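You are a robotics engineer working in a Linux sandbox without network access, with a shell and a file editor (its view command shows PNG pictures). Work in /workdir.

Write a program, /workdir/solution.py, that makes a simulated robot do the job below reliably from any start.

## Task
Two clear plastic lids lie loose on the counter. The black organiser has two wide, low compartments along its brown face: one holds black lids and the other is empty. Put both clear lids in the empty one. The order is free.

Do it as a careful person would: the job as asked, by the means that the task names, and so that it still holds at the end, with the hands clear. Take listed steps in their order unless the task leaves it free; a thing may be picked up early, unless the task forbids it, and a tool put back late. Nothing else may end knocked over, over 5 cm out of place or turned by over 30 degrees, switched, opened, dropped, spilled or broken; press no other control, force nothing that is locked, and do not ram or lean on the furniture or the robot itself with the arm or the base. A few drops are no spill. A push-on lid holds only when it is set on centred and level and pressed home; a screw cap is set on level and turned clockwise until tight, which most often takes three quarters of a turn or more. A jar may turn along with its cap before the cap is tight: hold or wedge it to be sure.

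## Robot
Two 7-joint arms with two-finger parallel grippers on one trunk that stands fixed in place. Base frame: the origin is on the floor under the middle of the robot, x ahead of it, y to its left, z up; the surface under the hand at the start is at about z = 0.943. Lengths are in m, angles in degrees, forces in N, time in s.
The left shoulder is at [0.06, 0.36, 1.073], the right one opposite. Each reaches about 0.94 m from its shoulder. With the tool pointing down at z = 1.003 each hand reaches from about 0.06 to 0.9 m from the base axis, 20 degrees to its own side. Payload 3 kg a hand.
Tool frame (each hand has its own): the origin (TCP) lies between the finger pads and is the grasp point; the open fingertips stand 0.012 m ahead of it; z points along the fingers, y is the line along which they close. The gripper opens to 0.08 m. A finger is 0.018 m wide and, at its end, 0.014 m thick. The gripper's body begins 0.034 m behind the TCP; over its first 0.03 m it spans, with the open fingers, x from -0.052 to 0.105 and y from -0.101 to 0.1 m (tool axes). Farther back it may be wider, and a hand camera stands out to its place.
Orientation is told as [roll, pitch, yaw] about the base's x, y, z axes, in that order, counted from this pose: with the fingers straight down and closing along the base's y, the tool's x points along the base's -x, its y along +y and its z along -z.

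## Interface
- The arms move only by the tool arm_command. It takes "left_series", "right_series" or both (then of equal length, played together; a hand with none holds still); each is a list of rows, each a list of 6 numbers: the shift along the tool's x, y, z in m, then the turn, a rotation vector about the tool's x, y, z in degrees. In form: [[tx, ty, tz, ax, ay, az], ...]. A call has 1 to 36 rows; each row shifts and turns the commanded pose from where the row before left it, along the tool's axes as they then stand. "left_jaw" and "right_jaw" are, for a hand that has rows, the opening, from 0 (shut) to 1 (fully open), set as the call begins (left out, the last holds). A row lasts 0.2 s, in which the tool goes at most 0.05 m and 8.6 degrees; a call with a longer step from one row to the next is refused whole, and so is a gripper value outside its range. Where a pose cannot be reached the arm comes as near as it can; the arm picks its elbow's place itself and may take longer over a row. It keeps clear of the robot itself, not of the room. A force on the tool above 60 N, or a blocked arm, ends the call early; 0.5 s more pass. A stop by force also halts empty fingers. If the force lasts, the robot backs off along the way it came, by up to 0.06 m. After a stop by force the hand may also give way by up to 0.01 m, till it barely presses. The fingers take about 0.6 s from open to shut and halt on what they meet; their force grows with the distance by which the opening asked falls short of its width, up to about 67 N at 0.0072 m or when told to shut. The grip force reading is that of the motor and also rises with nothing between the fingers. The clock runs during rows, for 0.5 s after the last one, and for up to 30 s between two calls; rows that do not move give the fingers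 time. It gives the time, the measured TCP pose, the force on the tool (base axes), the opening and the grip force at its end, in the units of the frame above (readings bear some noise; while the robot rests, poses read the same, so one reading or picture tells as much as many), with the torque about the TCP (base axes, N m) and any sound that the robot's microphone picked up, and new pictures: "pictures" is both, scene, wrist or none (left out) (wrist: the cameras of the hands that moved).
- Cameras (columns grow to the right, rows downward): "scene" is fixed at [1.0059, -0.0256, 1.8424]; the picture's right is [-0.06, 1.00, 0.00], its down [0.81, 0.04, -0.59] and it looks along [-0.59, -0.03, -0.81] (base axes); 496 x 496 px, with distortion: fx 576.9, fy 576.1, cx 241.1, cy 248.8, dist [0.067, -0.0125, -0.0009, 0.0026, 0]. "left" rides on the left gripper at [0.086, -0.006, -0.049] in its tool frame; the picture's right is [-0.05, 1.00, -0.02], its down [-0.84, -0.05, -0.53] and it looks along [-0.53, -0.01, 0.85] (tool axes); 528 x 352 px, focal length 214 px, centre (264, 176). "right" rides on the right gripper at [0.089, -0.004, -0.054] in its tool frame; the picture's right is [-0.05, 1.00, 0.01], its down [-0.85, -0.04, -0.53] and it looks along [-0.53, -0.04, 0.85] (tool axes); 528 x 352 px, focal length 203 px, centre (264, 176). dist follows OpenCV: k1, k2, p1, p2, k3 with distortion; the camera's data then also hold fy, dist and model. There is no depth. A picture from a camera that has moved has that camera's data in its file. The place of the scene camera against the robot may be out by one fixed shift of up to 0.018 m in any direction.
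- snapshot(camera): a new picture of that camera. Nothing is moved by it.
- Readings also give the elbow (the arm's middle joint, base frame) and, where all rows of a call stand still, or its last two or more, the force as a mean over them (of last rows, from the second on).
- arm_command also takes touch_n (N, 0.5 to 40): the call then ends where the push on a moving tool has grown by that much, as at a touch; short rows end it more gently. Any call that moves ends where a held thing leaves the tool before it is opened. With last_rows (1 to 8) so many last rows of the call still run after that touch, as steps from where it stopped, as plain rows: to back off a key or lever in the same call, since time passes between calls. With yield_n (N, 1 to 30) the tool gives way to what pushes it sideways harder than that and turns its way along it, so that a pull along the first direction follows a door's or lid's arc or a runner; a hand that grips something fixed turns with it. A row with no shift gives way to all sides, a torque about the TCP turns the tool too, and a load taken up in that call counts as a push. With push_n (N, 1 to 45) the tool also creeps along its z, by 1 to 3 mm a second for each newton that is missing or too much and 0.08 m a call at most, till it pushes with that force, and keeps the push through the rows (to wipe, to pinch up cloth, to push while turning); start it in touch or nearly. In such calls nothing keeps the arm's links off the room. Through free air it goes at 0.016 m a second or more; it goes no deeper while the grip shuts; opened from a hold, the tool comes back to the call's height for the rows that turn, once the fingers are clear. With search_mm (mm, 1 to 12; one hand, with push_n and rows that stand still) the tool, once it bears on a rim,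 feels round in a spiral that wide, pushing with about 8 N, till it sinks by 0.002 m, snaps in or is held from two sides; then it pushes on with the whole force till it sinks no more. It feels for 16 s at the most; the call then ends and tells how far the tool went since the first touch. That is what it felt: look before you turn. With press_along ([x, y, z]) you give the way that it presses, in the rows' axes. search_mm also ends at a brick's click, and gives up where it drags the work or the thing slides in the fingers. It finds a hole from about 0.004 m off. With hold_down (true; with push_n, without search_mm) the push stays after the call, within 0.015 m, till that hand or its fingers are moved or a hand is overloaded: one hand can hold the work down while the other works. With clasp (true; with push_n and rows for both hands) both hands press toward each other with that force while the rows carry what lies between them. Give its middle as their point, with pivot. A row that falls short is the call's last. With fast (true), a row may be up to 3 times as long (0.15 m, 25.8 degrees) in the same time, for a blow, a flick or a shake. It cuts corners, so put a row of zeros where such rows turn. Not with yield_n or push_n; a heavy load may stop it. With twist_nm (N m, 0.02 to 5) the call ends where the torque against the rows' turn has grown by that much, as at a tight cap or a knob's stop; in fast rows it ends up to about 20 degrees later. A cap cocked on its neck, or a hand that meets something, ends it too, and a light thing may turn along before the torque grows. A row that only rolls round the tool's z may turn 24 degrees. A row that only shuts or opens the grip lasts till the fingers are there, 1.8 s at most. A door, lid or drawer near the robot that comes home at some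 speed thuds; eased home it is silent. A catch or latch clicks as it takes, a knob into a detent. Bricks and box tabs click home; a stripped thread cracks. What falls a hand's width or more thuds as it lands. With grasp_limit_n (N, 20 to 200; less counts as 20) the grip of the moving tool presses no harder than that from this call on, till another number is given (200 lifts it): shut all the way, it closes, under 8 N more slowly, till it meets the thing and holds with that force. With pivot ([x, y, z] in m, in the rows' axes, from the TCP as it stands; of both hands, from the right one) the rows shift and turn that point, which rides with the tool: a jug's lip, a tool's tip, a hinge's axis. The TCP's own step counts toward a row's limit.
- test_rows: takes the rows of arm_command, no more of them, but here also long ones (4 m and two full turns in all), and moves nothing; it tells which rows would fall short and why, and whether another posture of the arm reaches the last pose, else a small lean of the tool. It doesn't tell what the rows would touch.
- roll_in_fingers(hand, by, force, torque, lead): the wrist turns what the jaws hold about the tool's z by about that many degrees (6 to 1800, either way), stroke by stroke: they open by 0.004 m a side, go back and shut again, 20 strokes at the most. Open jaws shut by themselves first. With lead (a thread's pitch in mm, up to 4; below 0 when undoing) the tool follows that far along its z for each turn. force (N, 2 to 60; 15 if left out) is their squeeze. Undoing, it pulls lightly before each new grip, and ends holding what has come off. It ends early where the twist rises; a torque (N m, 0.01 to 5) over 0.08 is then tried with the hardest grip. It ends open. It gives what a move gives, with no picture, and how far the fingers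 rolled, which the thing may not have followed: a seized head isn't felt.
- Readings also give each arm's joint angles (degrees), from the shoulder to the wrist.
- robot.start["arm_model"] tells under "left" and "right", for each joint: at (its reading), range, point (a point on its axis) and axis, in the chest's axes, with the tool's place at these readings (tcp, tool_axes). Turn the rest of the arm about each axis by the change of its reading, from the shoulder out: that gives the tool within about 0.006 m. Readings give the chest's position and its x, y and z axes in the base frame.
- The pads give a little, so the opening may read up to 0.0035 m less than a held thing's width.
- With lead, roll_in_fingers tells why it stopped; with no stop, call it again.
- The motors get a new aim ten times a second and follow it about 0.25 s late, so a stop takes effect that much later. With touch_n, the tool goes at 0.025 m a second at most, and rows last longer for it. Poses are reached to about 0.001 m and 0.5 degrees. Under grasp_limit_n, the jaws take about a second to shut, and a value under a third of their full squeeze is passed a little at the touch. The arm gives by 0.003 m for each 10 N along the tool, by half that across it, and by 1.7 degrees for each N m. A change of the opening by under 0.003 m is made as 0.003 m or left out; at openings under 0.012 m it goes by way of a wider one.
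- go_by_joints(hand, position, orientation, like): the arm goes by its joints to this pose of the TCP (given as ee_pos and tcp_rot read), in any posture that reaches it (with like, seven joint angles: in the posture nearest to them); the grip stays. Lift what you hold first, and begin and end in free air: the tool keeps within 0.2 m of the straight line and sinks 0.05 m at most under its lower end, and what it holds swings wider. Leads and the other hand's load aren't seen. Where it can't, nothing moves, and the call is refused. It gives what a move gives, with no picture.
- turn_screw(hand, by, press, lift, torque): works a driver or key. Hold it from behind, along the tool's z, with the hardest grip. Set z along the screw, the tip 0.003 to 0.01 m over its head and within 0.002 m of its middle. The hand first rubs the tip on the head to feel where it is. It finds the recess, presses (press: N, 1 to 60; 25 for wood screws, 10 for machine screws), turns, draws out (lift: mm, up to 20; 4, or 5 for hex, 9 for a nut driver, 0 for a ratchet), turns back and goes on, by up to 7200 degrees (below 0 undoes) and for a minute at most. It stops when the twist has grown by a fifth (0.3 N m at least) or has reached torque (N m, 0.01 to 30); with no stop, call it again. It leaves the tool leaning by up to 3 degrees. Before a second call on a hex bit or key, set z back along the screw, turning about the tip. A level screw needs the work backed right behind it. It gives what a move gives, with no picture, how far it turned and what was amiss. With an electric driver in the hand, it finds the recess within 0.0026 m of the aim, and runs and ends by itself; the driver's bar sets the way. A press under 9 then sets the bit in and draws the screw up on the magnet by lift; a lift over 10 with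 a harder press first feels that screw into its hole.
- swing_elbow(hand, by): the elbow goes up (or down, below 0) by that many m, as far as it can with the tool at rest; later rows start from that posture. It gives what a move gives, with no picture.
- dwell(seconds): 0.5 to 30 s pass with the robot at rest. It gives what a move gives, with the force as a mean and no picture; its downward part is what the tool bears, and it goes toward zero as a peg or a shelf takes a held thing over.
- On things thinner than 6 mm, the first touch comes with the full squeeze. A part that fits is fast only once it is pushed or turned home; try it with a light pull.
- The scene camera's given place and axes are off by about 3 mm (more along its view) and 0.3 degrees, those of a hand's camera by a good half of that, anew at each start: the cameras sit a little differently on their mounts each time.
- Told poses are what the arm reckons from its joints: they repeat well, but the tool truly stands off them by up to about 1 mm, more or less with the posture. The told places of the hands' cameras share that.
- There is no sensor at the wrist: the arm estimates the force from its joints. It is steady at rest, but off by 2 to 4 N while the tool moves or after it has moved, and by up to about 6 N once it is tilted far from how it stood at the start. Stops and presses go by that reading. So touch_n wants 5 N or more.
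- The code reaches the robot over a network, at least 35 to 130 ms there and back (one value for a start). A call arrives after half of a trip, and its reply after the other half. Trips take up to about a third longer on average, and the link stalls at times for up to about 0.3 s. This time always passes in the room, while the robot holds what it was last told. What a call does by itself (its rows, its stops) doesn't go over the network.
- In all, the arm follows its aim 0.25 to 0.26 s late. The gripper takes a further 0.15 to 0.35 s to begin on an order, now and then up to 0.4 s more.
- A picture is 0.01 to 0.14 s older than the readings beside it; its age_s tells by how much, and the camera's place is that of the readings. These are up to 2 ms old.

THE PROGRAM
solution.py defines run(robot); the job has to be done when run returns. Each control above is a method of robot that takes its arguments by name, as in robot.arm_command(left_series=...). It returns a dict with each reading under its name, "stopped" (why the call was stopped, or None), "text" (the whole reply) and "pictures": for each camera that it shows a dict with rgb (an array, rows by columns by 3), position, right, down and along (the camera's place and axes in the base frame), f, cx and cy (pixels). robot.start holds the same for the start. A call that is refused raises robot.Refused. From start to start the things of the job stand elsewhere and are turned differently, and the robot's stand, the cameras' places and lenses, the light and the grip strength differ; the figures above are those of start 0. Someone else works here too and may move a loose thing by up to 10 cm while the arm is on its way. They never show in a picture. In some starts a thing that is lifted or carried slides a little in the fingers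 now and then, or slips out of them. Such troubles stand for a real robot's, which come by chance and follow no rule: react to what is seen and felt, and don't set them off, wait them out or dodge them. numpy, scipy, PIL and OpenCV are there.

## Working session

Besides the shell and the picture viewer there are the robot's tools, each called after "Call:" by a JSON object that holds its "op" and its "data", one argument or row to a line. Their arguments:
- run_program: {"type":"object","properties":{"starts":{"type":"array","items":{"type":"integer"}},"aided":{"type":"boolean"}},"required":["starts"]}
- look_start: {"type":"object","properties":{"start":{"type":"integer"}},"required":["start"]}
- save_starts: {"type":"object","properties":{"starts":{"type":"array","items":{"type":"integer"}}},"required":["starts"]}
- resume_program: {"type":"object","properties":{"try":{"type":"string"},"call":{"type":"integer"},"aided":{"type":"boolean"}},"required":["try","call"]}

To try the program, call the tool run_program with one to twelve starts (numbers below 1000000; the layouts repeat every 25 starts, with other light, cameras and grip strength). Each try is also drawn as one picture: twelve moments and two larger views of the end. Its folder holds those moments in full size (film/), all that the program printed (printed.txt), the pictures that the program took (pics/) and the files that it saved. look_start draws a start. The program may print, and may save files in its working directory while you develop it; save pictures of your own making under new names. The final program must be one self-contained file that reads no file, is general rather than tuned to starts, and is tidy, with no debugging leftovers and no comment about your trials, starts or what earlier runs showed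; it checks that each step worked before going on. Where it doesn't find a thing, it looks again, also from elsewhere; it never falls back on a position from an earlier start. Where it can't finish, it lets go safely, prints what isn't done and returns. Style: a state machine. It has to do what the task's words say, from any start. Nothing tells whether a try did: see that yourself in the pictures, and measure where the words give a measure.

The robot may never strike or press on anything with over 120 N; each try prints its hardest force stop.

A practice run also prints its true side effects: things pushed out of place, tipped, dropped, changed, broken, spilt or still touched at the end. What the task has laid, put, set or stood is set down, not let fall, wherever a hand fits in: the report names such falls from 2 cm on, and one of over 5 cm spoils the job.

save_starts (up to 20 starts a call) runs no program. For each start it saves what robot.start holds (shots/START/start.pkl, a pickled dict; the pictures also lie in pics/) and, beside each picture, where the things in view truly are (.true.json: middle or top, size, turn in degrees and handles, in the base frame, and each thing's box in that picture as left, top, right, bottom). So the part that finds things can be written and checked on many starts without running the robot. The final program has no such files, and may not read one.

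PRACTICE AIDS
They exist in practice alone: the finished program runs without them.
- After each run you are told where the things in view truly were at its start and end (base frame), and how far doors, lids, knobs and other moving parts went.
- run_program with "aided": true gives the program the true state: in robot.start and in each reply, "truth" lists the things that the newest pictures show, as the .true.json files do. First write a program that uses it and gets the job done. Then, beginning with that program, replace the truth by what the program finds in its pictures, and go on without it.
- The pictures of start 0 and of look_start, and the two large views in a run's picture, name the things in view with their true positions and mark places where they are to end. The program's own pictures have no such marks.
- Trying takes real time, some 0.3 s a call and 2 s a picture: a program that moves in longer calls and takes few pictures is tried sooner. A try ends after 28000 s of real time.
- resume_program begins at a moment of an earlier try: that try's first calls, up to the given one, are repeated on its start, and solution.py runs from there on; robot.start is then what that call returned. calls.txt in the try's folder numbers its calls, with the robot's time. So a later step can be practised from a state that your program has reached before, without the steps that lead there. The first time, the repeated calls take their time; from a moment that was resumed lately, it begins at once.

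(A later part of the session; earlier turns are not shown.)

Call:
{"op": "run_program", "data": {
  "starts": [1024,2018,3012,4013,5014,6015,7016,8017,9019,10020,11021,12022]
}}

```text
start 1024: the program ran to its end; ended at 263 s after 96 calls; force stops 0; side effects: none; picture: runs/038_start1024/film.png
truly, at the start (base frame, m): clear lid middle [0.763, 0.194, 0.951], turned 124.0 degrees; organiser front left bay top [0.935, 0.151, 0.945], turned -99.0 degrees; clear lid middle [0.663, 0.339, 0.951], turned 86.0 degrees
truly, at the end (base frame, m): clear lid middle [0.92, 0.155, 0.963], turned 113.0 degrees; organiser front left bay top [0.935, 0.151, 0.945], turned -99.0 degrees; clear lid middle [0.929, 0.154, 0.955], turned 71.0 degrees; clear plastic cup middle [0.549, -0.489, 0.994], turned -25.0 degrees; clear plastic cup middle [0.663, -0.448, 0.994], turned -35.0 degrees
truly, parts that move: top counter chest drawer slides from 0 (shut) to 475 (open) mm: 0 at the start, 0 to 0 on the way, 0 at the end; second counter chest drawer slides from 0 (shut) to 475 (open) mm: 0 at the start, 0 to 0 on the way, 0 at the end
Done: both clear lids lie in the compartment that was empty.

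start 2018: the program ran to its end; ended at 284 s after 108 calls; force stops 0; side effects: none; picture: runs/038_start2018/film.png
truly, at the start (base frame, m): clear lid middle [0.629, -0.226, 0.954], turned -59.0 degrees; organiser front left bay top [0.94, -0.054, 0.948], turned -110.0 degrees; clear lid middle [0.778, -0.036, 0.954], turned 53.0 degrees
truly, at the end (base frame, m): clear lid middle [0.935, -0.05, 0.958], turned -71.0 degrees; clear lid middle [0.928, -0.045, 0.965], turned 37.0 degrees; clear plastic cup middle [0.6, -0.589, 0.997], turned -75.0 degrees; clear plastic cup middle [0.472, -0.718, 0.997], turned 2.0 degrees
truly, parts that move: top counter chest drawer slides from 0 (shut) to 475 (open) mm: 0 at the start, 0 to 0 on the way, 0 at the end; second counter chest drawer slides from 0 (shut) to 475 (open) mm: 0 at the start, 0 to 0 on the way, 0 at the end
Done: both clear lids lie in the compartment that was empty.

start 3012: the program ran to its end; ended at 279 s after 106 calls; force stops 0; side effects: none; picture: runs/038_start3012/film.png
truly, at the start (base frame, m): clear lid middle [0.63, -0.21, 0.955], turned 34.0 degrees; organiser front left bay top [0.848, -0.062, 0.95], turned -82.0 degrees; clear lid middle [0.701, -0.053, 0.955], turned 170.0 degrees
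truly, at the end (base frame, m): clear lid middle [0.863, -0.051, 0.959], turned 34.0 degrees; organiser front left bay top [0.848, -0.062, 0.95], turned -82.0 degrees; clear lid middle [0.834, -0.062, 0.97], turned 177.0 degrees; clear plastic cup middle [0.569, -0.676, 0.998], turned 10.0 degrees; clear plastic cup middle [0.653, -0.574, 0.998], turned -139.0 degrees
truly, parts that move: top counter chest drawer slides from 0 (shut) to 475 (open) mm: 0 at the start, 0 to 0 on the way, 0 at the end; second counter chest drawer slides from 0 (shut) to 475 (open) mm: 0 at the start, 0 to 0 on the way, 0 at the end
Done: both clear lids lie in the compartment that was empty.

start 4013: the program ran to its end; ended at 224 s after 82 calls; force stops 0; side effects: none; picture: runs/038_start4013/film.png
truly, at the start (base frame, m): clear lid middle [0.335, -0.129, 0.944], turned -88.0 degrees; organiser front left bay top [0.642, 0.024, 0.938], turned -94.0 degrees; clear lid middle [0.327, 0.135, 0.944], turned -100.0 degrees; black lid middle [0.621, -0.118, 1.027], turned -116.0 degrees; black lid middle [0.621, -0.118, 1.019], turned 98.0 degrees; black lid middle [0.621, -0.118, 1.011], turned -4.0 degrees; black lid middle [0.621, -0.118, 1.003], turned 143.0 degrees; paper cup middle [0.759, -0.126, 1.105], turned -12.0 degrees; black lid middle [0.621, -0.117, 0.995], turned -26.0 degrees; black lid middle [0.621, -0.117, 0.987], turned 8.0 degrees; black lid middle [0.621, -0.117, 0.979], turned 86.0 degrees; black lid middle [0.621, -0.117, 0.971], turned -83.0 degrees; black lid middle [0.621, -0.117, 0.963], turned -139.0 degrees; black lid middle [0.621, -0.117, 0.955], turned -15.0 degrees; paper cup middle [0.765, -0.021, 1.105], turned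 169.0 degrees; black lid middle [0.621, -0.116, 0.947], turned -116.0 degrees
truly, at the end (base frame, m): clear lid middle [0.625, 0.026, 0.959], turned -98.0 degrees; organiser front left bay top [0.642, 0.024, 0.938], turned -94.0 degrees; clear lid middle [0.672, 0.033, 0.948], turned -2.0 degrees; clear plastic cup middle [0.452, -0.588, 0.987], turned 5.0 degrees; clear plastic cup middle [0.551, -0.503, 0.987], turned -62.0 degrees; lid middle [0.624, -0.765, 1.144], turned -88.0 degrees; clear plastic cup middle [0.616, -0.644, 0.987], turned -59.0 degrees
truly, parts that move: top counter chest drawer slides from 0 (shut) to 475 (open) mm: 0 at the start, 0 to 0 on the way, 0 at the end; second counter chest drawer slides from 0 (shut) to 475 (open) mm: 0 at the start, 0 to 0 on the way, 0 at the end
Done: both clear lids lie in the compartment that was empty.

start 5014: the program ran to its end; ended at 292 s after 115 calls; force stops 0; side effects: none; picture: runs/038_start5014/film.png
truly, at the start (base frame, m): clear lid middle [0.624, -0.011, 0.952], turned -5.0 degrees; organiser front left bay top [0.834, -0.079, 0.947], turned -81.0 degrees; clear lid middle [0.694, 0.205, 0.952], turned -102.0 degrees
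truly, at the end (base frame, m): clear lid middle [0.822, -0.076, 0.964], turned 1.0 degrees; organiser front left bay top [0.834, -0.079, 0.947], turned -81.0 degrees; clear lid middle [0.815, -0.079, 0.956], turned -96.0 degrees; clear plastic cup middle [0.581, -0.55, 0.995], turned -58.0 degrees; clear plastic cup middle [0.46, -0.676, 0.995], turned -64.0 degrees
truly, parts that move: top counter chest drawer slides from 0 (shut) to 475 (open) mm: 0 at the start, 0 to 0 on the way, 0 at the end; second counter chest drawer slides from 0 (shut) to 475 (open) mm: 0 at the start, 0 to 0 on the way, 0 at the end
Done: both clear lids lie in the compartment that was empty.

start 6015: the program ran to its end; ended at 240 s after 88 calls; force stops 0; side effects: none; picture: runs/038_start6015/film.png
truly, at the start (base frame, m): clear lid middle [0.671, 0.001, 0.95], turned 10.0 degrees; organiser front left bay top [0.862, 0.163, 0.944], turned -78.0 degrees; clear lid middle [0.565, 0.226, 0.95], turned -59.0 degrees
truly, at the end (base frame, m): clear lid middle [0.884, 0.17, 0.954], turned 16.0 degrees; organiser front left bay top [0.862, 0.164, 0.944], turned -78.0 degrees; clear lid middle [0.841, 0.158, 0.965], turned -50.0 degrees; clear plastic cup middle [0.532, -0.617, 0.993], turned -10.0 degrees; clear plastic cup middle [0.605, -0.491, 0.993], turned -41.0 degrees; paper cup middle [0.652, 0.511, 0.986], turned -42.0 degrees
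truly, parts that move: top counter chest drawer slides from 0 (shut) to 475 (open) mm: 0 at the start, 0 to 0 on the way, 0 at the end; second counter chest drawer slides from 0 (shut) to 475 (open) mm: 0 at the start, 0 to 0 on the way, 0 at the end
Done: both clear lids lie in the compartment that was empty.

start 7016: the program ran to its end; ended at 262 s after 97 calls; force stops 0; side effects: none; picture: runs/038_start7016/film.png
truly, at the start (base frame, m): clear lid middle [0.611, -0.369, 0.946], turned 57.0 degrees; organiser front left bay top [0.839, -0.117, 0.94], turned -105.0 degrees; clear lid middle [0.632, 0.113, 0.946], turned 119.0 degrees; black lid middle [0.79, -0.253, 1.029], turned -128.0 degrees; black lid middle [0.79, -0.252, 1.021], turned 86.0 degrees; black lid middle [0.79, -0.252, 1.013], turned -15.0 degrees; black lid middle [0.79, -0.252, 1.005], turned 131.0 degrees; black lid middle [0.79, -0.252, 0.997], turned -38.0 degrees; black lid middle [0.79, -0.252, 0.989], turned -4.0 degrees; clear plastic cup middle [0.605, -0.534, 0.989], turned -49.0 degrees; black lid middle [0.79, -0.251, 0.981], turned 75.0 degrees; black lid middle [0.79, -0.251, 0.973], turned -94.0 degrees
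truly, at the end (base frame, m): clear lid middle [0.833, -0.116, 0.961], turned 42.0 degrees; organiser front left bay top [0.839, -0.117, 0.94], turned -105.0 degrees; clear lid middle [0.868, -0.119, 0.95], turned 100.0 degrees; clear plastic cup middle [0.605, -0.534, 0.989], turned -49.0 degrees; clear plastic cup middle [0.477, -0.696, 0.989], turned -56.0 degrees
truly, parts that move: top counter chest drawer slides from 0 (shut) to 475 (open) mm: 0 at the start, 0 to 0 on the way, 0 at the end; second counter chest drawer slides from 0 (shut) to 475 (open) mm: 0 at the start, 0 to 0 on the way, 0 at the end
Done: both clear lids lie in the compartment that was empty.

start 8017: the program ran to its end; ended at 275 s after 106 calls; force stops 0; side effects: none; picture: runs/038_start8017/film.png
truly, at the start (base frame, m): clear lid middle [0.646, -0.269, 0.941], turned -46.0 degrees; organiser front left bay top [0.881, -0.02, 0.935], turned -72.0 degrees; clear lid middle [0.69, 0.159, 0.941], turned 134.0 degrees
truly, at the end (base frame, m): clear lid middle [0.873, -0.024, 0.953], turned -20.0 degrees; organiser front left bay top [0.881, -0.02, 0.935], turned -72.0 degrees; clear lid middle [0.867, -0.017, 0.945], turned 152.0 degrees; clear plastic cup middle [0.531, -0.633, 0.984], turned -37.0 degrees; clear plastic cup middle [0.662, -0.443, 0.984], turned -146.0 degrees
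truly, parts that move: top counter chest drawer slides from 0 (shut) to 475 (open) mm: 0 at the start, 0 to 0 on the way, 0 at the end; second counter chest drawer slides from 0 (shut) to 475 (open) mm: 0 at the start, 0 to 0 on the way, 0 at the end
Done: both clear lids lie in the compartment that was empty.

start 9019: the program ran to its end; ended at 249 s after 93 calls; force stops 0; side effects: none; picture: runs/038_start9019/film.png
truly, at the start (base frame, m): clear lid middle [0.585, 0.004, 0.958], turned 63.0 degrees; organiser front left bay top [0.809, 0.214, 0.953], turned -105.0 degrees; clear lid middle [0.558, 0.292, 0.958], turned -46.0 degrees
truly, at the end (base frame, m): clear lid middle [0.827, 0.207, 0.962], turned 43.0 degrees; organiser front left bay top [0.809, 0.214, 0.953], turned -105.0 degrees; clear lid middle [0.795, 0.221, 0.974], turned -72.0 degrees; clear plastic cup middle [0.482, -0.608, 1.002], turned 6.0 degrees; paper cup middle [0.557, 0.588, 0.995], turned -97.0 degrees; clear plastic cup middle [0.632, -0.474, 1.002], turned -125.0 degrees; clear plastic cup middle [0.602, -0.587, 1.002], turned -107.0 degrees
truly, parts that move: top counter chest drawer slides from 0 (shut) to 475 (open) mm: 0 at the start, 0 to 0 on the way, 0 at the end
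Done: both clear lids lie in the compartment that was empty.

start 10020: the program ran to its end; ended at 242 s after 95 calls; force stops 0; side effects: none; picture: runs/038_start10020/film.png
truly, at the start (base frame, m): clear lid middle [0.509, 0.029, 0.943], turned -144.0 degrees; organiser front left bay top [0.644, 0.085, 0.938], turned -79.0 degrees; clear lid middle [0.343, 0.186, 0.943], turned -75.0 degrees; black lid middle [0.66, -0.058, 1.026], turned -102.0 degrees
truly, at the end (base frame, m): clear lid middle [0.624, 0.086, 0.958], turned -135.0 degrees; organiser front left bay top [0.644, 0.085, 0.938], turned -79.0 degrees; clear lid middle [0.646, 0.089, 0.947], turned -68.0 degrees; clear plastic cup middle [0.55, -0.577, 0.986], turned -27.0 degrees; clear plastic cup middle [0.639, -0.438, 0.986], turned -91.0 degrees; paper cup middle [0.604, 0.606, 0.98], turned -96.0 degrees
truly, parts that move: top counter chest drawer slides from 0 (shut) to 475 (open) mm: 0 at the start, 0 to 0 on the way, 0 at the end; second counter chest drawer slides from 0 (shut) to 475 (open) mm: 0 at the start, 0 to 0 on the way, 0 at the end
Done: both clear lids lie in the compartment that was empty.

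start 11021: the program ran to its end; ended at 268 s after 103 calls; force stops 0; side effects: none; picture: runs/038_start11021/film.png
truly, at the start (base frame, m): clear lid middle [0.666, -0.193, 0.946], turned -157.0 degrees; organiser front left bay top [0.818, -0.089, 0.94], turned -69.0 degrees; clear lid middle [0.622, -0.032, 0.946], turned -78.0 degrees; clear plastic cup middle [0.595, -0.493, 0.989], turned -71.0 degrees
truly, at the end (base frame, m): clear lid middle [0.801, -0.093, 0.961], turned -129.0 degrees; organiser front left bay top [0.818, -0.089, 0.94], turned -69.0 degrees; clear lid middle [0.825, -0.081, 0.95], turned -61.0 degrees; paper cup middle [0.561, 0.55, 0.983], turned -43.0 degrees; clear plastic cup middle [0.595, -0.493, 0.989], turned -71.0 degrees; clear plastic cup middle [0.536, -0.649, 0.989], turned -15.0 degrees; paper cup middle [0.584, 0.667, 0.983], turned -15.0 degrees; clear plastic cup middle [0.679, -0.586, 0.989], turned -53.0 degrees
truly, parts that move: top counter chest drawer slides from 0 (shut) to 475 (open) mm: 0 at the start, 0 to 0 on the way, 0 at the end; second counter chest drawer slides from 0 (shut) to 475 (open) mm: 0 at the start, 0 to 0 on the way, 0 at the end
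Done: both clear lids lie in the compartment that was empty.

start 12022: the program ran to its end; ended at 257 s after 96 calls; force stops 0; side effects: none; picture: runs/038_start12022/film.png
truly, at the start (base frame, m): clear lid middle [0.521, -0.154, 0.949], turned 150.0 degrees; organiser front left bay top [0.776, 0.131, 0.944], turned -88.0 degrees; clear lid middle [0.489, 0.246, 0.949], turned -6.0 degrees; clear plastic cup middle [0.632, -0.405, 0.993], turned -103.0 degrees
truly, at the end (base frame, m): clear lid middle [0.767, 0.133, 0.953], turned 152.0 degrees; organiser front left bay top [0.776, 0.131, 0.944], turned -88.0 degrees; clear lid middle [0.767, 0.133, 0.959], turned -8.0 degrees; clear plastic cup middle [0.494, -0.565, 0.993], turned 35.0 degrees; clear plastic cup middle [0.632, -0.405, 0.993], turned -103.0 degrees; paper cup middle [0.601, 0.626, 0.986], turned -80.0 degrees
truly, parts that move: top counter chest drawer slides from 0 (shut) to 475 (open) mm: 0 at the start, 0 to 0 on the way, 0 at the end; second counter chest drawer slides from 0 (shut) to 475 (open) mm: 0 at the start, 0 to 0 on the way, 0 at the end
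Done: both clear lids lie in the compartment that was empty.
```

Call:
{"op": "run_program", "data": {
  "starts": [20000,31001,42002,53003,64004,75005,86006,97007,108008,219009,330010,441011]
}}

```text
start 20000: the program ran to its end; ended at 259 s after 104 calls; force stops 0; side effects: none; picture: runs/039_start20000/film.png
truly, at the start (base frame, m): clear lid middle [0.563, -0.234, 0.952], turned -61.0 degrees; organiser front left bay top [0.733, -0.016, 0.947], turned -99.0 degrees; clear lid middle [0.571, 0.155, 0.952], turned 103.0 degrees; black lid middle [0.698, -0.155, 1.035], turned -122.0 degrees; black lid middle [0.698, -0.155, 1.027], turned 92.0 degrees; black lid middle [0.698, -0.155, 1.019], turned -9.0 degrees; black lid middle [0.698, -0.155, 1.011], turned 137.0 degrees; black lid middle [0.698, -0.154, 1.003], turned -32.0 degrees; black lid middle [0.698, -0.154, 0.995], turned 2.0 degrees; black lid middle [0.698, -0.154, 0.987], turned 81.0 degrees; paper cup middle [0.835, -0.176, 1.114], turned -17.0 degrees; black lid middle [0.698, -0.154, 0.979], turned -88.0 degrees; black lid middle [0.698, -0.154, 0.971], turned -144.0 degrees
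truly, at the end (base frame, m): clear lid middle [0.715, -0.013, 0.967], turned -65.0 degrees; organiser front left bay top [0.733, -0.016, 0.947], turned -99.0 degrees; clear lid middle [0.747, -0.017, 0.956], turned 76.0 degrees; clear plastic cup middle [0.502, -0.564, 0.995], turned -129.0 degrees; clear plastic cup middle [0.392, -0.66, 0.995], turned -14.0 degrees; clear plastic cup middle [0.56, -0.728, 0.995], turned -89.0 degrees
truly, parts that move: top counter chest drawer slides from 0 (shut) to 475 (open) mm: 0 at the start, 0 to 0 on the way, 0 at the end; second counter chest drawer slides from 0 (shut) to 475 (open) mm: 0 at the start, 0 to 0 on the way, 0 at the end
Done: both clear lids lie in the compartment that was empty.

start 31001: the program ran to its end; ended at 256 s after 95 calls; force stops 0; side effects: none; picture: runs/039_start31001/film.png
truly, at the start (base frame, m): clear lid middle [0.488, -0.219, 0.955], turned -150.0 degrees; organiser front left bay top [0.904, -0.013, 0.949], turned -88.0 degrees; clear lid middle [0.555, -0.068, 0.955], turned -176.0 degrees
truly, at the end (base frame, m): clear lid middle [0.885, -0.016, 0.969], turned -146.0 degrees; organiser front left bay top [0.904, -0.013, 0.949], turned -88.0 degrees; clear lid middle [0.903, -0.013, 0.959], turned -164.0 degrees; clear plastic cup middle [0.455, -0.691, 0.998], turned -21.0 degrees; clear plastic cup middle [0.612, -0.595, 0.998], turned -132.0 degrees; paper cup middle [0.644, 0.48, 0.992], turned -47.0 degrees; paper cup middle [0.628, 0.648, 0.992], turned 27.0 degrees
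truly, parts that move: top counter chest drawer slides from 0 (shut) to 475 (open) mm: 0 at the start, 0 to 0 on the way, 0 at the end; second counter chest drawer slides from 0 (shut) to 475 (open) mm: 0 at the start, 0 to 0 on the way, 0 at the end
Done: both clear lids lie in the compartment that was empty.

start 42002: the program ran to its end; ended at 253 s after 96 calls; force stops 0; side effects: none; picture: runs/039_start42002/film.png
truly, at the start (base frame, m): clear lid middle [0.558, -0.168, 0.951], turned -172.0 degrees; organiser front left bay top [0.762, 0.025, 0.945], turned -95.0 degrees; clear lid middle [0.557, 0.119, 0.951], turned 57.0 degrees
truly, at the end (base frame, m): clear lid middle [0.74, 0.029, 0.965], turned -176.0 degrees; organiser front left bay top [0.762, 0.025, 0.945], turned -95.0 degrees; clear lid middle [0.76, 0.032, 0.955], turned 55.0 degrees; clear plastic cup middle [0.437, -0.644, 0.994], turned -39.0 degrees; clear plastic cup middle [0.565, -0.525, 0.994], turned -106.0 degrees; clear plastic cup middle [0.629, -0.643, 0.994], turned -74.0 degrees
truly, parts that move: top counter chest drawer slides from 0 (shut) to 475 (open) mm: 0 at the start, 0 to 0 on the way, 0 at the end; second counter chest drawer slides from 0 (shut) to 475 (open) mm: 0 at the start, 0 to 0 on the way, 0 at the end
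Done: both clear lids lie in the compartment that was empty.

start 53003: the program ran to its end; ended at 540 s after 253 calls; force stops 0; side effects: none; picture: runs/039_start53003/film.png
truly, at the start (base frame, m): clear lid middle [0.648, -0.084, 0.957], turned 88.0 degrees; organiser front left bay top [0.87, 0.189, 0.951], turned -81.0 degrees; clear lid middle [0.588, 0.107, 0.957], turned -29.0 degrees
truly, at the end (base frame, m): clear lid middle [0.853, 0.181, 0.961], turned 105.0 degrees; clear lid middle [0.348, -0.09, 0.957], turned -35.0 degrees; clear plastic cup middle [0.479, -0.617, 1.0], turned -63.0 degrees; clear plastic cup middle [0.586, -0.467, 1.0], turned -43.0 degrees; lid middle [0.671, -0.747, 1.157], turned -90.0 degrees
truly, parts that move: top counter chest drawer slides from 0 (shut) to 475 (open) mm: 0 at the start, 0 to 0 on the way, 0 at the end; second counter chest drawer slides from 0 (shut) to 475 (open) mm: 0 at the start, 0 to 0 on the way, 0 at the end
Not done: 1 of 2 clear lids not seen lying in the compartment.

start 64004: the program ran to its end; ended at 254 s after 92 calls; force stops 0; side effects: none; picture: runs/039_start64004/film.png
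truly, at the start (base frame, m): clear lid middle [0.638, -0.023, 0.946], turned -123.0 degrees; organiser front left bay top [0.878, 0.122, 0.94], turned -85.0 degrees; clear lid middle [0.655, 0.116, 0.946], turned -60.0 degrees
truly, at the end (base frame, m): clear lid middle [0.862, 0.122, 0.95], turned -119.0 degrees; organiser front left bay top [0.878, 0.122, 0.94], turned -85.0 degrees; clear lid middle [0.869, 0.124, 0.957], turned -49.0 degrees; clear plastic cup middle [0.523, -0.642, 0.989], turned 7.0 degrees; clear plastic cup middle [0.668, -0.543, 0.989], turned -98.0 degrees
truly, parts that move: top counter chest drawer slides from 0 (shut) to 475 (open) mm: 0 at the start, 0 to 0 on the way, 0 at the end; second counter chest drawer slides from 0 (shut) to 475 (open) mm: 0 at the start, 0 to 0 on the way, 0 at the end
Done: both clear lids lie in the compartment that was empty.

start 75005: the program ran to its end; ended at 220 s after 84 calls; force stops 0; side effects: none; picture: runs/039_start75005/film.png
truly, at the start (base frame, m): clear lid middle [0.527, -0.186, 0.954], turned -31.0 degrees; organiser front left bay top [0.692, -0.029, 0.948], turned -92.0 degrees; clear lid middle [0.38, 0.078, 0.954], turned -90.0 degrees; black lid middle [0.674, -0.172, 1.037], turned -115.0 degrees; black lid middle [0.674, -0.171, 1.029], turned 99.0 degrees; black lid middle [0.674, -0.171, 1.021], turned -2.0 degrees; black lid middle [0.674, -0.171, 1.013], turned 144.0 degrees; black lid middle [0.674, -0.171, 1.005], turned -25.0 degrees
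truly, at the end (base frame, m): clear lid middle [0.669, -0.027, 0.968], turned -36.0 degrees; organiser front left bay top [0.692, -0.029, 0.948], turned -92.0 degrees; clear lid middle [0.721, -0.033, 0.958], turned -75.0 degrees; clear plastic cup middle [0.48, -0.634, 0.997], turned -71.0 degrees; clear plastic cup middle [0.583, -0.564, 0.997], turned -80.0 degrees
truly, parts that move: top counter chest drawer slides from 0 (shut) to 475 (open) mm: 0 at the start, 0 to 0 on the way, 0 at the end; second counter chest drawer slides from 0 (shut) to 475 (open) mm: 0 at the start, 0 to 0 on the way, 0 at the end
Done: both clear lids lie in the compartment that was empty.

start 86006: the program ran to its end; ended at 258 s after 97 calls; force stops 0; side effects: none; picture: runs/039_start86006/film.png
truly, at the start (base frame, m): clear lid middle [0.552, -0.22, 0.95], turned 52.0 degrees; organiser front left bay top [0.873, 0.114, 0.944], turned -105.0 degrees; clear lid middle [0.562, 0.146, 0.95], turned 83.0 degrees
truly, at the end (base frame, m): clear lid middle [0.904, 0.114, 0.954], turned 36.0 degrees; organiser front left bay top [0.873, 0.114, 0.944], turned -105.0 degrees; clear lid middle [0.866, 0.118, 0.965], turned 64.0 degrees; clear plastic cup middle [0.503, -0.547, 0.993], turned 17.0 degrees; lid middle [0.65, -0.704, 1.15], turned -46.0 degrees; clear plastic cup middle [0.669, -0.424, 0.993], turned -105.0 degrees
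truly, parts that move: top counter chest drawer slides from 0 (shut) to 475 (open) mm: 0 at the start, 0 to 0 on the way, 0 at the end; second counter chest drawer slides from 0 (shut) to 475 (open) mm: 0 at the start, 0 to 0 on the way, 0 at the end
Done: both clear lids lie in the compartment that was empty.

start 97007: the program ran to its end; ended at 235 s after 92 calls; force stops 0; side effects: none; picture: runs/039_start97007/film.png
truly, at the start (base frame, m): clear lid middle [0.505, -0.051, 0.947], turned -23.0 degrees; organiser front left bay top [0.671, 0.092, 0.941], turned -80.0 degrees; clear lid middle [0.508, 0.309, 0.947], turned -131.0 degrees; paper cup middle [0.801, 0.078, 1.108], turned -177.0 degrees; paper cup middle [0.801, 0.078, 1.099], turned -154.0 degrees; paper cup middle [0.801, 0.078, 1.089], turned -132.0 degrees; paper cup middle [0.801, 0.078, 1.08], turned -109.0 degrees
truly, at the end (base frame, m): clear lid middle [0.658, 0.088, 0.961], turned -21.0 degrees; organiser front left bay top [0.671, 0.092, 0.941], turned -80.0 degrees; clear lid middle [0.677, 0.093, 0.951], turned -132.0 degrees; clear plastic cup middle [0.553, -0.561, 0.99], turned -41.0 degrees; paper cup middle [0.584, 0.625, 0.983], turned -39.0 degrees; clear plastic cup middle [0.696, -0.415, 0.99], turned -47.0 degrees
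truly, parts that move: top counter chest drawer slides from 0 (shut) to 475 (open) mm: 0 at the start, 0 to 0 on the way, 0 at the end; second counter chest drawer slides from 0 (shut) to 475 (open) mm: 0 at the start, 0 to 0 on the way, 0 at the end
Done: both clear lids lie in the compartment that was empty.

start 108008: the program ran to its end; ended at 262 s after 101 calls; force stops 0; side effects: none; picture: runs/039_start108008/film.png
truly, at the start (base frame, m): clear lid middle [0.559, -0.036, 0.943], turned -68.0 degrees; organiser front left bay top [0.821, 0.2, 0.938], turned -90.0 degrees; clear lid middle [0.647, 0.149, 0.943], turned -40.0 degrees; paper cup middle [0.573, 0.546, 0.98], turned -123.0 degrees
truly, at the end (base frame, m): clear lid middle [0.83, 0.197, 0.947], turned -64.0 degrees; organiser front left bay top [0.821, 0.2, 0.938], turned -90.0 degrees; clear lid middle [0.8, 0.195, 0.959], turned -55.0 degrees; paper cup middle [0.573, 0.546, 0.98], turned -123.0 degrees; clear plastic cup middle [0.507, -0.666, 0.987], turned -55.0 degrees; clear plastic cup middle [0.676, -0.498, 0.987], turned -85.0 degrees; paper cup middle [0.551, 0.722, 0.98], turned -51.0 degrees
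truly, parts that move: top counter chest drawer slides from 0 (shut) to 475 (open) mm: 0 at the start, 0 to 0 on the way, 0 at the end; second counter chest drawer slides from 0 (shut) to 475 (open) mm: 0 at the start, 0 to 0 on the way, 0 at the end
Done: both clear lids lie in the compartment that was empty.

start 219009: the program ran to its end; ended at 254 s after 88 calls; force stops 0; side effects: none; picture: runs/039_start219009/film.png
truly, at the start (base frame, m): clear lid middle [0.621, 0.143, 0.941], turned 1.0 degrees; organiser front left bay top [0.855, 0.127, 0.936], turned -108.0 degrees; clear lid middle [0.623, 0.261, 0.941], turned -162.0 degrees
truly, at the end (base frame, m): clear lid middle [0.843, 0.131, 0.945], turned -17.0 degrees; organiser front left bay top [0.855, 0.127, 0.936], turned -108.0 degrees; clear lid middle [0.843, 0.131, 0.951], turned -175.0 degrees; clear plastic cup middle [0.478, -0.54, 0.984], turned -57.0 degrees; clear plastic cup middle [0.578, -0.486, 0.984], turned -64.0 degrees; lid middle [0.645, -0.723, 1.142], turned -89.0 degrees; clear plastic cup middle [0.655, -0.573, 0.984], turned -40.0 degrees
truly, parts that move: second counter chest drawer slides from 0 (shut) to 475 (open) mm: 0 at the start, 0 to 0 on the way, 0 at the end; top counter chest drawer slides from 0 (shut) to 475 (open) mm: 0 at the start, 0 to 0 on the way, 0 at the end
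Done: both clear lids lie in the compartment that was empty.

start 330010: the program ran to its end; ended at 258 s after 97 calls; force stops 0; side effects: none; picture: runs/039_start330010/film.png
truly, at the start (base frame, m): clear lid middle [0.568, -0.024, 0.947], turned 136.0 degrees; organiser front left bay top [0.733, 0.075, 0.941], turned -73.0 degrees; clear lid middle [0.46, 0.256, 0.947], turned 81.0 degrees
truly, at the end (base frame, m): clear lid middle [0.717, 0.072, 0.961], turned 147.0 degrees; organiser front left bay top [0.733, 0.075, 0.941], turned -73.0 degrees; clear lid middle [0.728, 0.082, 0.951], turned 70.0 degrees; clear plastic cup middle [0.474, -0.591, 0.99], turned -56.0 degrees; clear plastic cup middle [0.6, -0.423, 0.99], turned -90.0 degrees; clear plastic cup middle [0.649, -0.607, 0.99], turned -1.0 degrees
truly, parts that move: second counter chest drawer slides from 0 (shut) to 475 (open) mm: 0 at the start, 0 to 0 on the way, 0 at the end; top counter chest drawer slides from 0 (shut) to 475 (open) mm: 0 at the start, 0 to 0 on the way, 0 at the end
Done: both clear lids lie in the compartment that was empty.

start 441011: the program ran to its end; ended at 250 s after 93 calls; force stops 0; side effects: none; picture: runs/039_start441011/film.png
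truly, at the start (base frame, m): clear lid middle [0.568, 0.02, 0.944], turned -82.0 degrees; organiser front left bay top [0.908, 0.043, 0.939], turned -115.0 degrees; clear lid middle [0.767, 0.191, 0.944], turned -58.0 degrees
truly, at the end (base frame, m): clear lid middle [0.896, 0.05, 0.948], turned -105.0 degrees; organiser front left bay top [0.908, 0.043, 0.939], turned -115.0 degrees; clear lid middle [0.896, 0.051, 0.954], turned -81.0 degrees; clear plastic cup middle [0.522, -0.582, 0.988], turned -152.0 degrees; clear plastic cup middle [0.449, -0.696, 0.988], turned -33.0 degrees
truly, parts that move: top counter chest drawer slides from 0 (shut) to 475 (open) mm: 0 at the start, 0 to 0 on the way, 0 at the end; second counter chest drawer slides from 0 (shut) to 475 (open) mm: 0 at the start, 0 to 0 on the way, 0 at the end
Done: both clear lids lie in the compartment that was empty.
```

Call:
{"op": "run_program", "data": {
  "starts": [552023]
}}

```text
start 552023: the program ran to its end; ended at 285 s after 98 calls; force stops 0; side effects: none; picture: runs/040_start552023/film.png
truly, at the start (base frame, m): clear lid middle [0.591, -0.273, 0.944], turned 43.0 degrees; organiser front left bay top [0.854, -0.076, 0.938], turned -108.0 degrees; clear lid middle [0.611, 0.088, 0.944], turned 154.0 degrees; clear plastic cup middle [0.578, -0.577, 0.987], turned -104.0 degrees; black lid middle [0.799, -0.209, 1.027], turned -131.0 degrees; black lid middle [0.799, -0.209, 1.019], turned 83.0 degrees; clear plastic cup middle [0.41, -0.591, 0.987], turned -69.0 degrees
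truly, at the end (base frame, m): clear lid middle [0.845, -0.07, 0.948], turned 32.0 degrees; organiser front left bay top [0.854, -0.076, 0.938], turned -108.0 degrees; clear lid middle [0.845, -0.07, 0.953], turned 133.0 degrees; clear plastic cup middle [0.41, -0.591, 0.987], turned -69.0 degrees; clear plastic cup middle [0.578, -0.577, 0.987], turned -104.0 degrees; clear plastic cup middle [0.531, -0.703, 0.987], turned -73.0 degrees; lid middle [0.6, -0.807, 1.144], turned -77.0 degrees
truly, parts that move: second counter chest drawer slides from 0 (shut) to 475 (open) mm: 0 at the start, 0 to 0 on the way, 0 at the end; top counter chest drawer slides from 0 (shut) to 475 (open) mm: 0 at the start, 0 to 0 on the way, 0 at the end
Done: both clear lids lie in the compartment that was empty.
```

```bash
cd /workdir && cmp main.py solution.py && grep -cE "truth|open\(|pickle" solution.py; cat runs/038_*/printed.txt runs/039_*/printed.txt runs/040_*/printed.txt | sort | uniq -c; python3 - <<'EOF'
import glob,cv2,numpy as np
ims=[]
for d in sorted(glob.glob('runs/038_*')+glob.glob('runs/039_*')+glob.glob('runs/040_*')):
    i=cv2.imread(sorted(glob.glob(d+'/pics/*.png'))[-1])[20:220,134:394].copy()
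    cv2.putText(i,d.split('start')[1],(4,16),0,.55,(0,255,0),2);ims.append(i)
print(len(ims))
cv2.imwrite('v/a.jpg',np.vstack([np.hstack(ims[k:k+5]) for k in range(0,25,5)]))
EOF
```

```text
0
     24 Done: both clear lids lie in the compartment that was empty.
      1 Not done: 1 of 2 clear lids not seen lying in the compartment.
25
```

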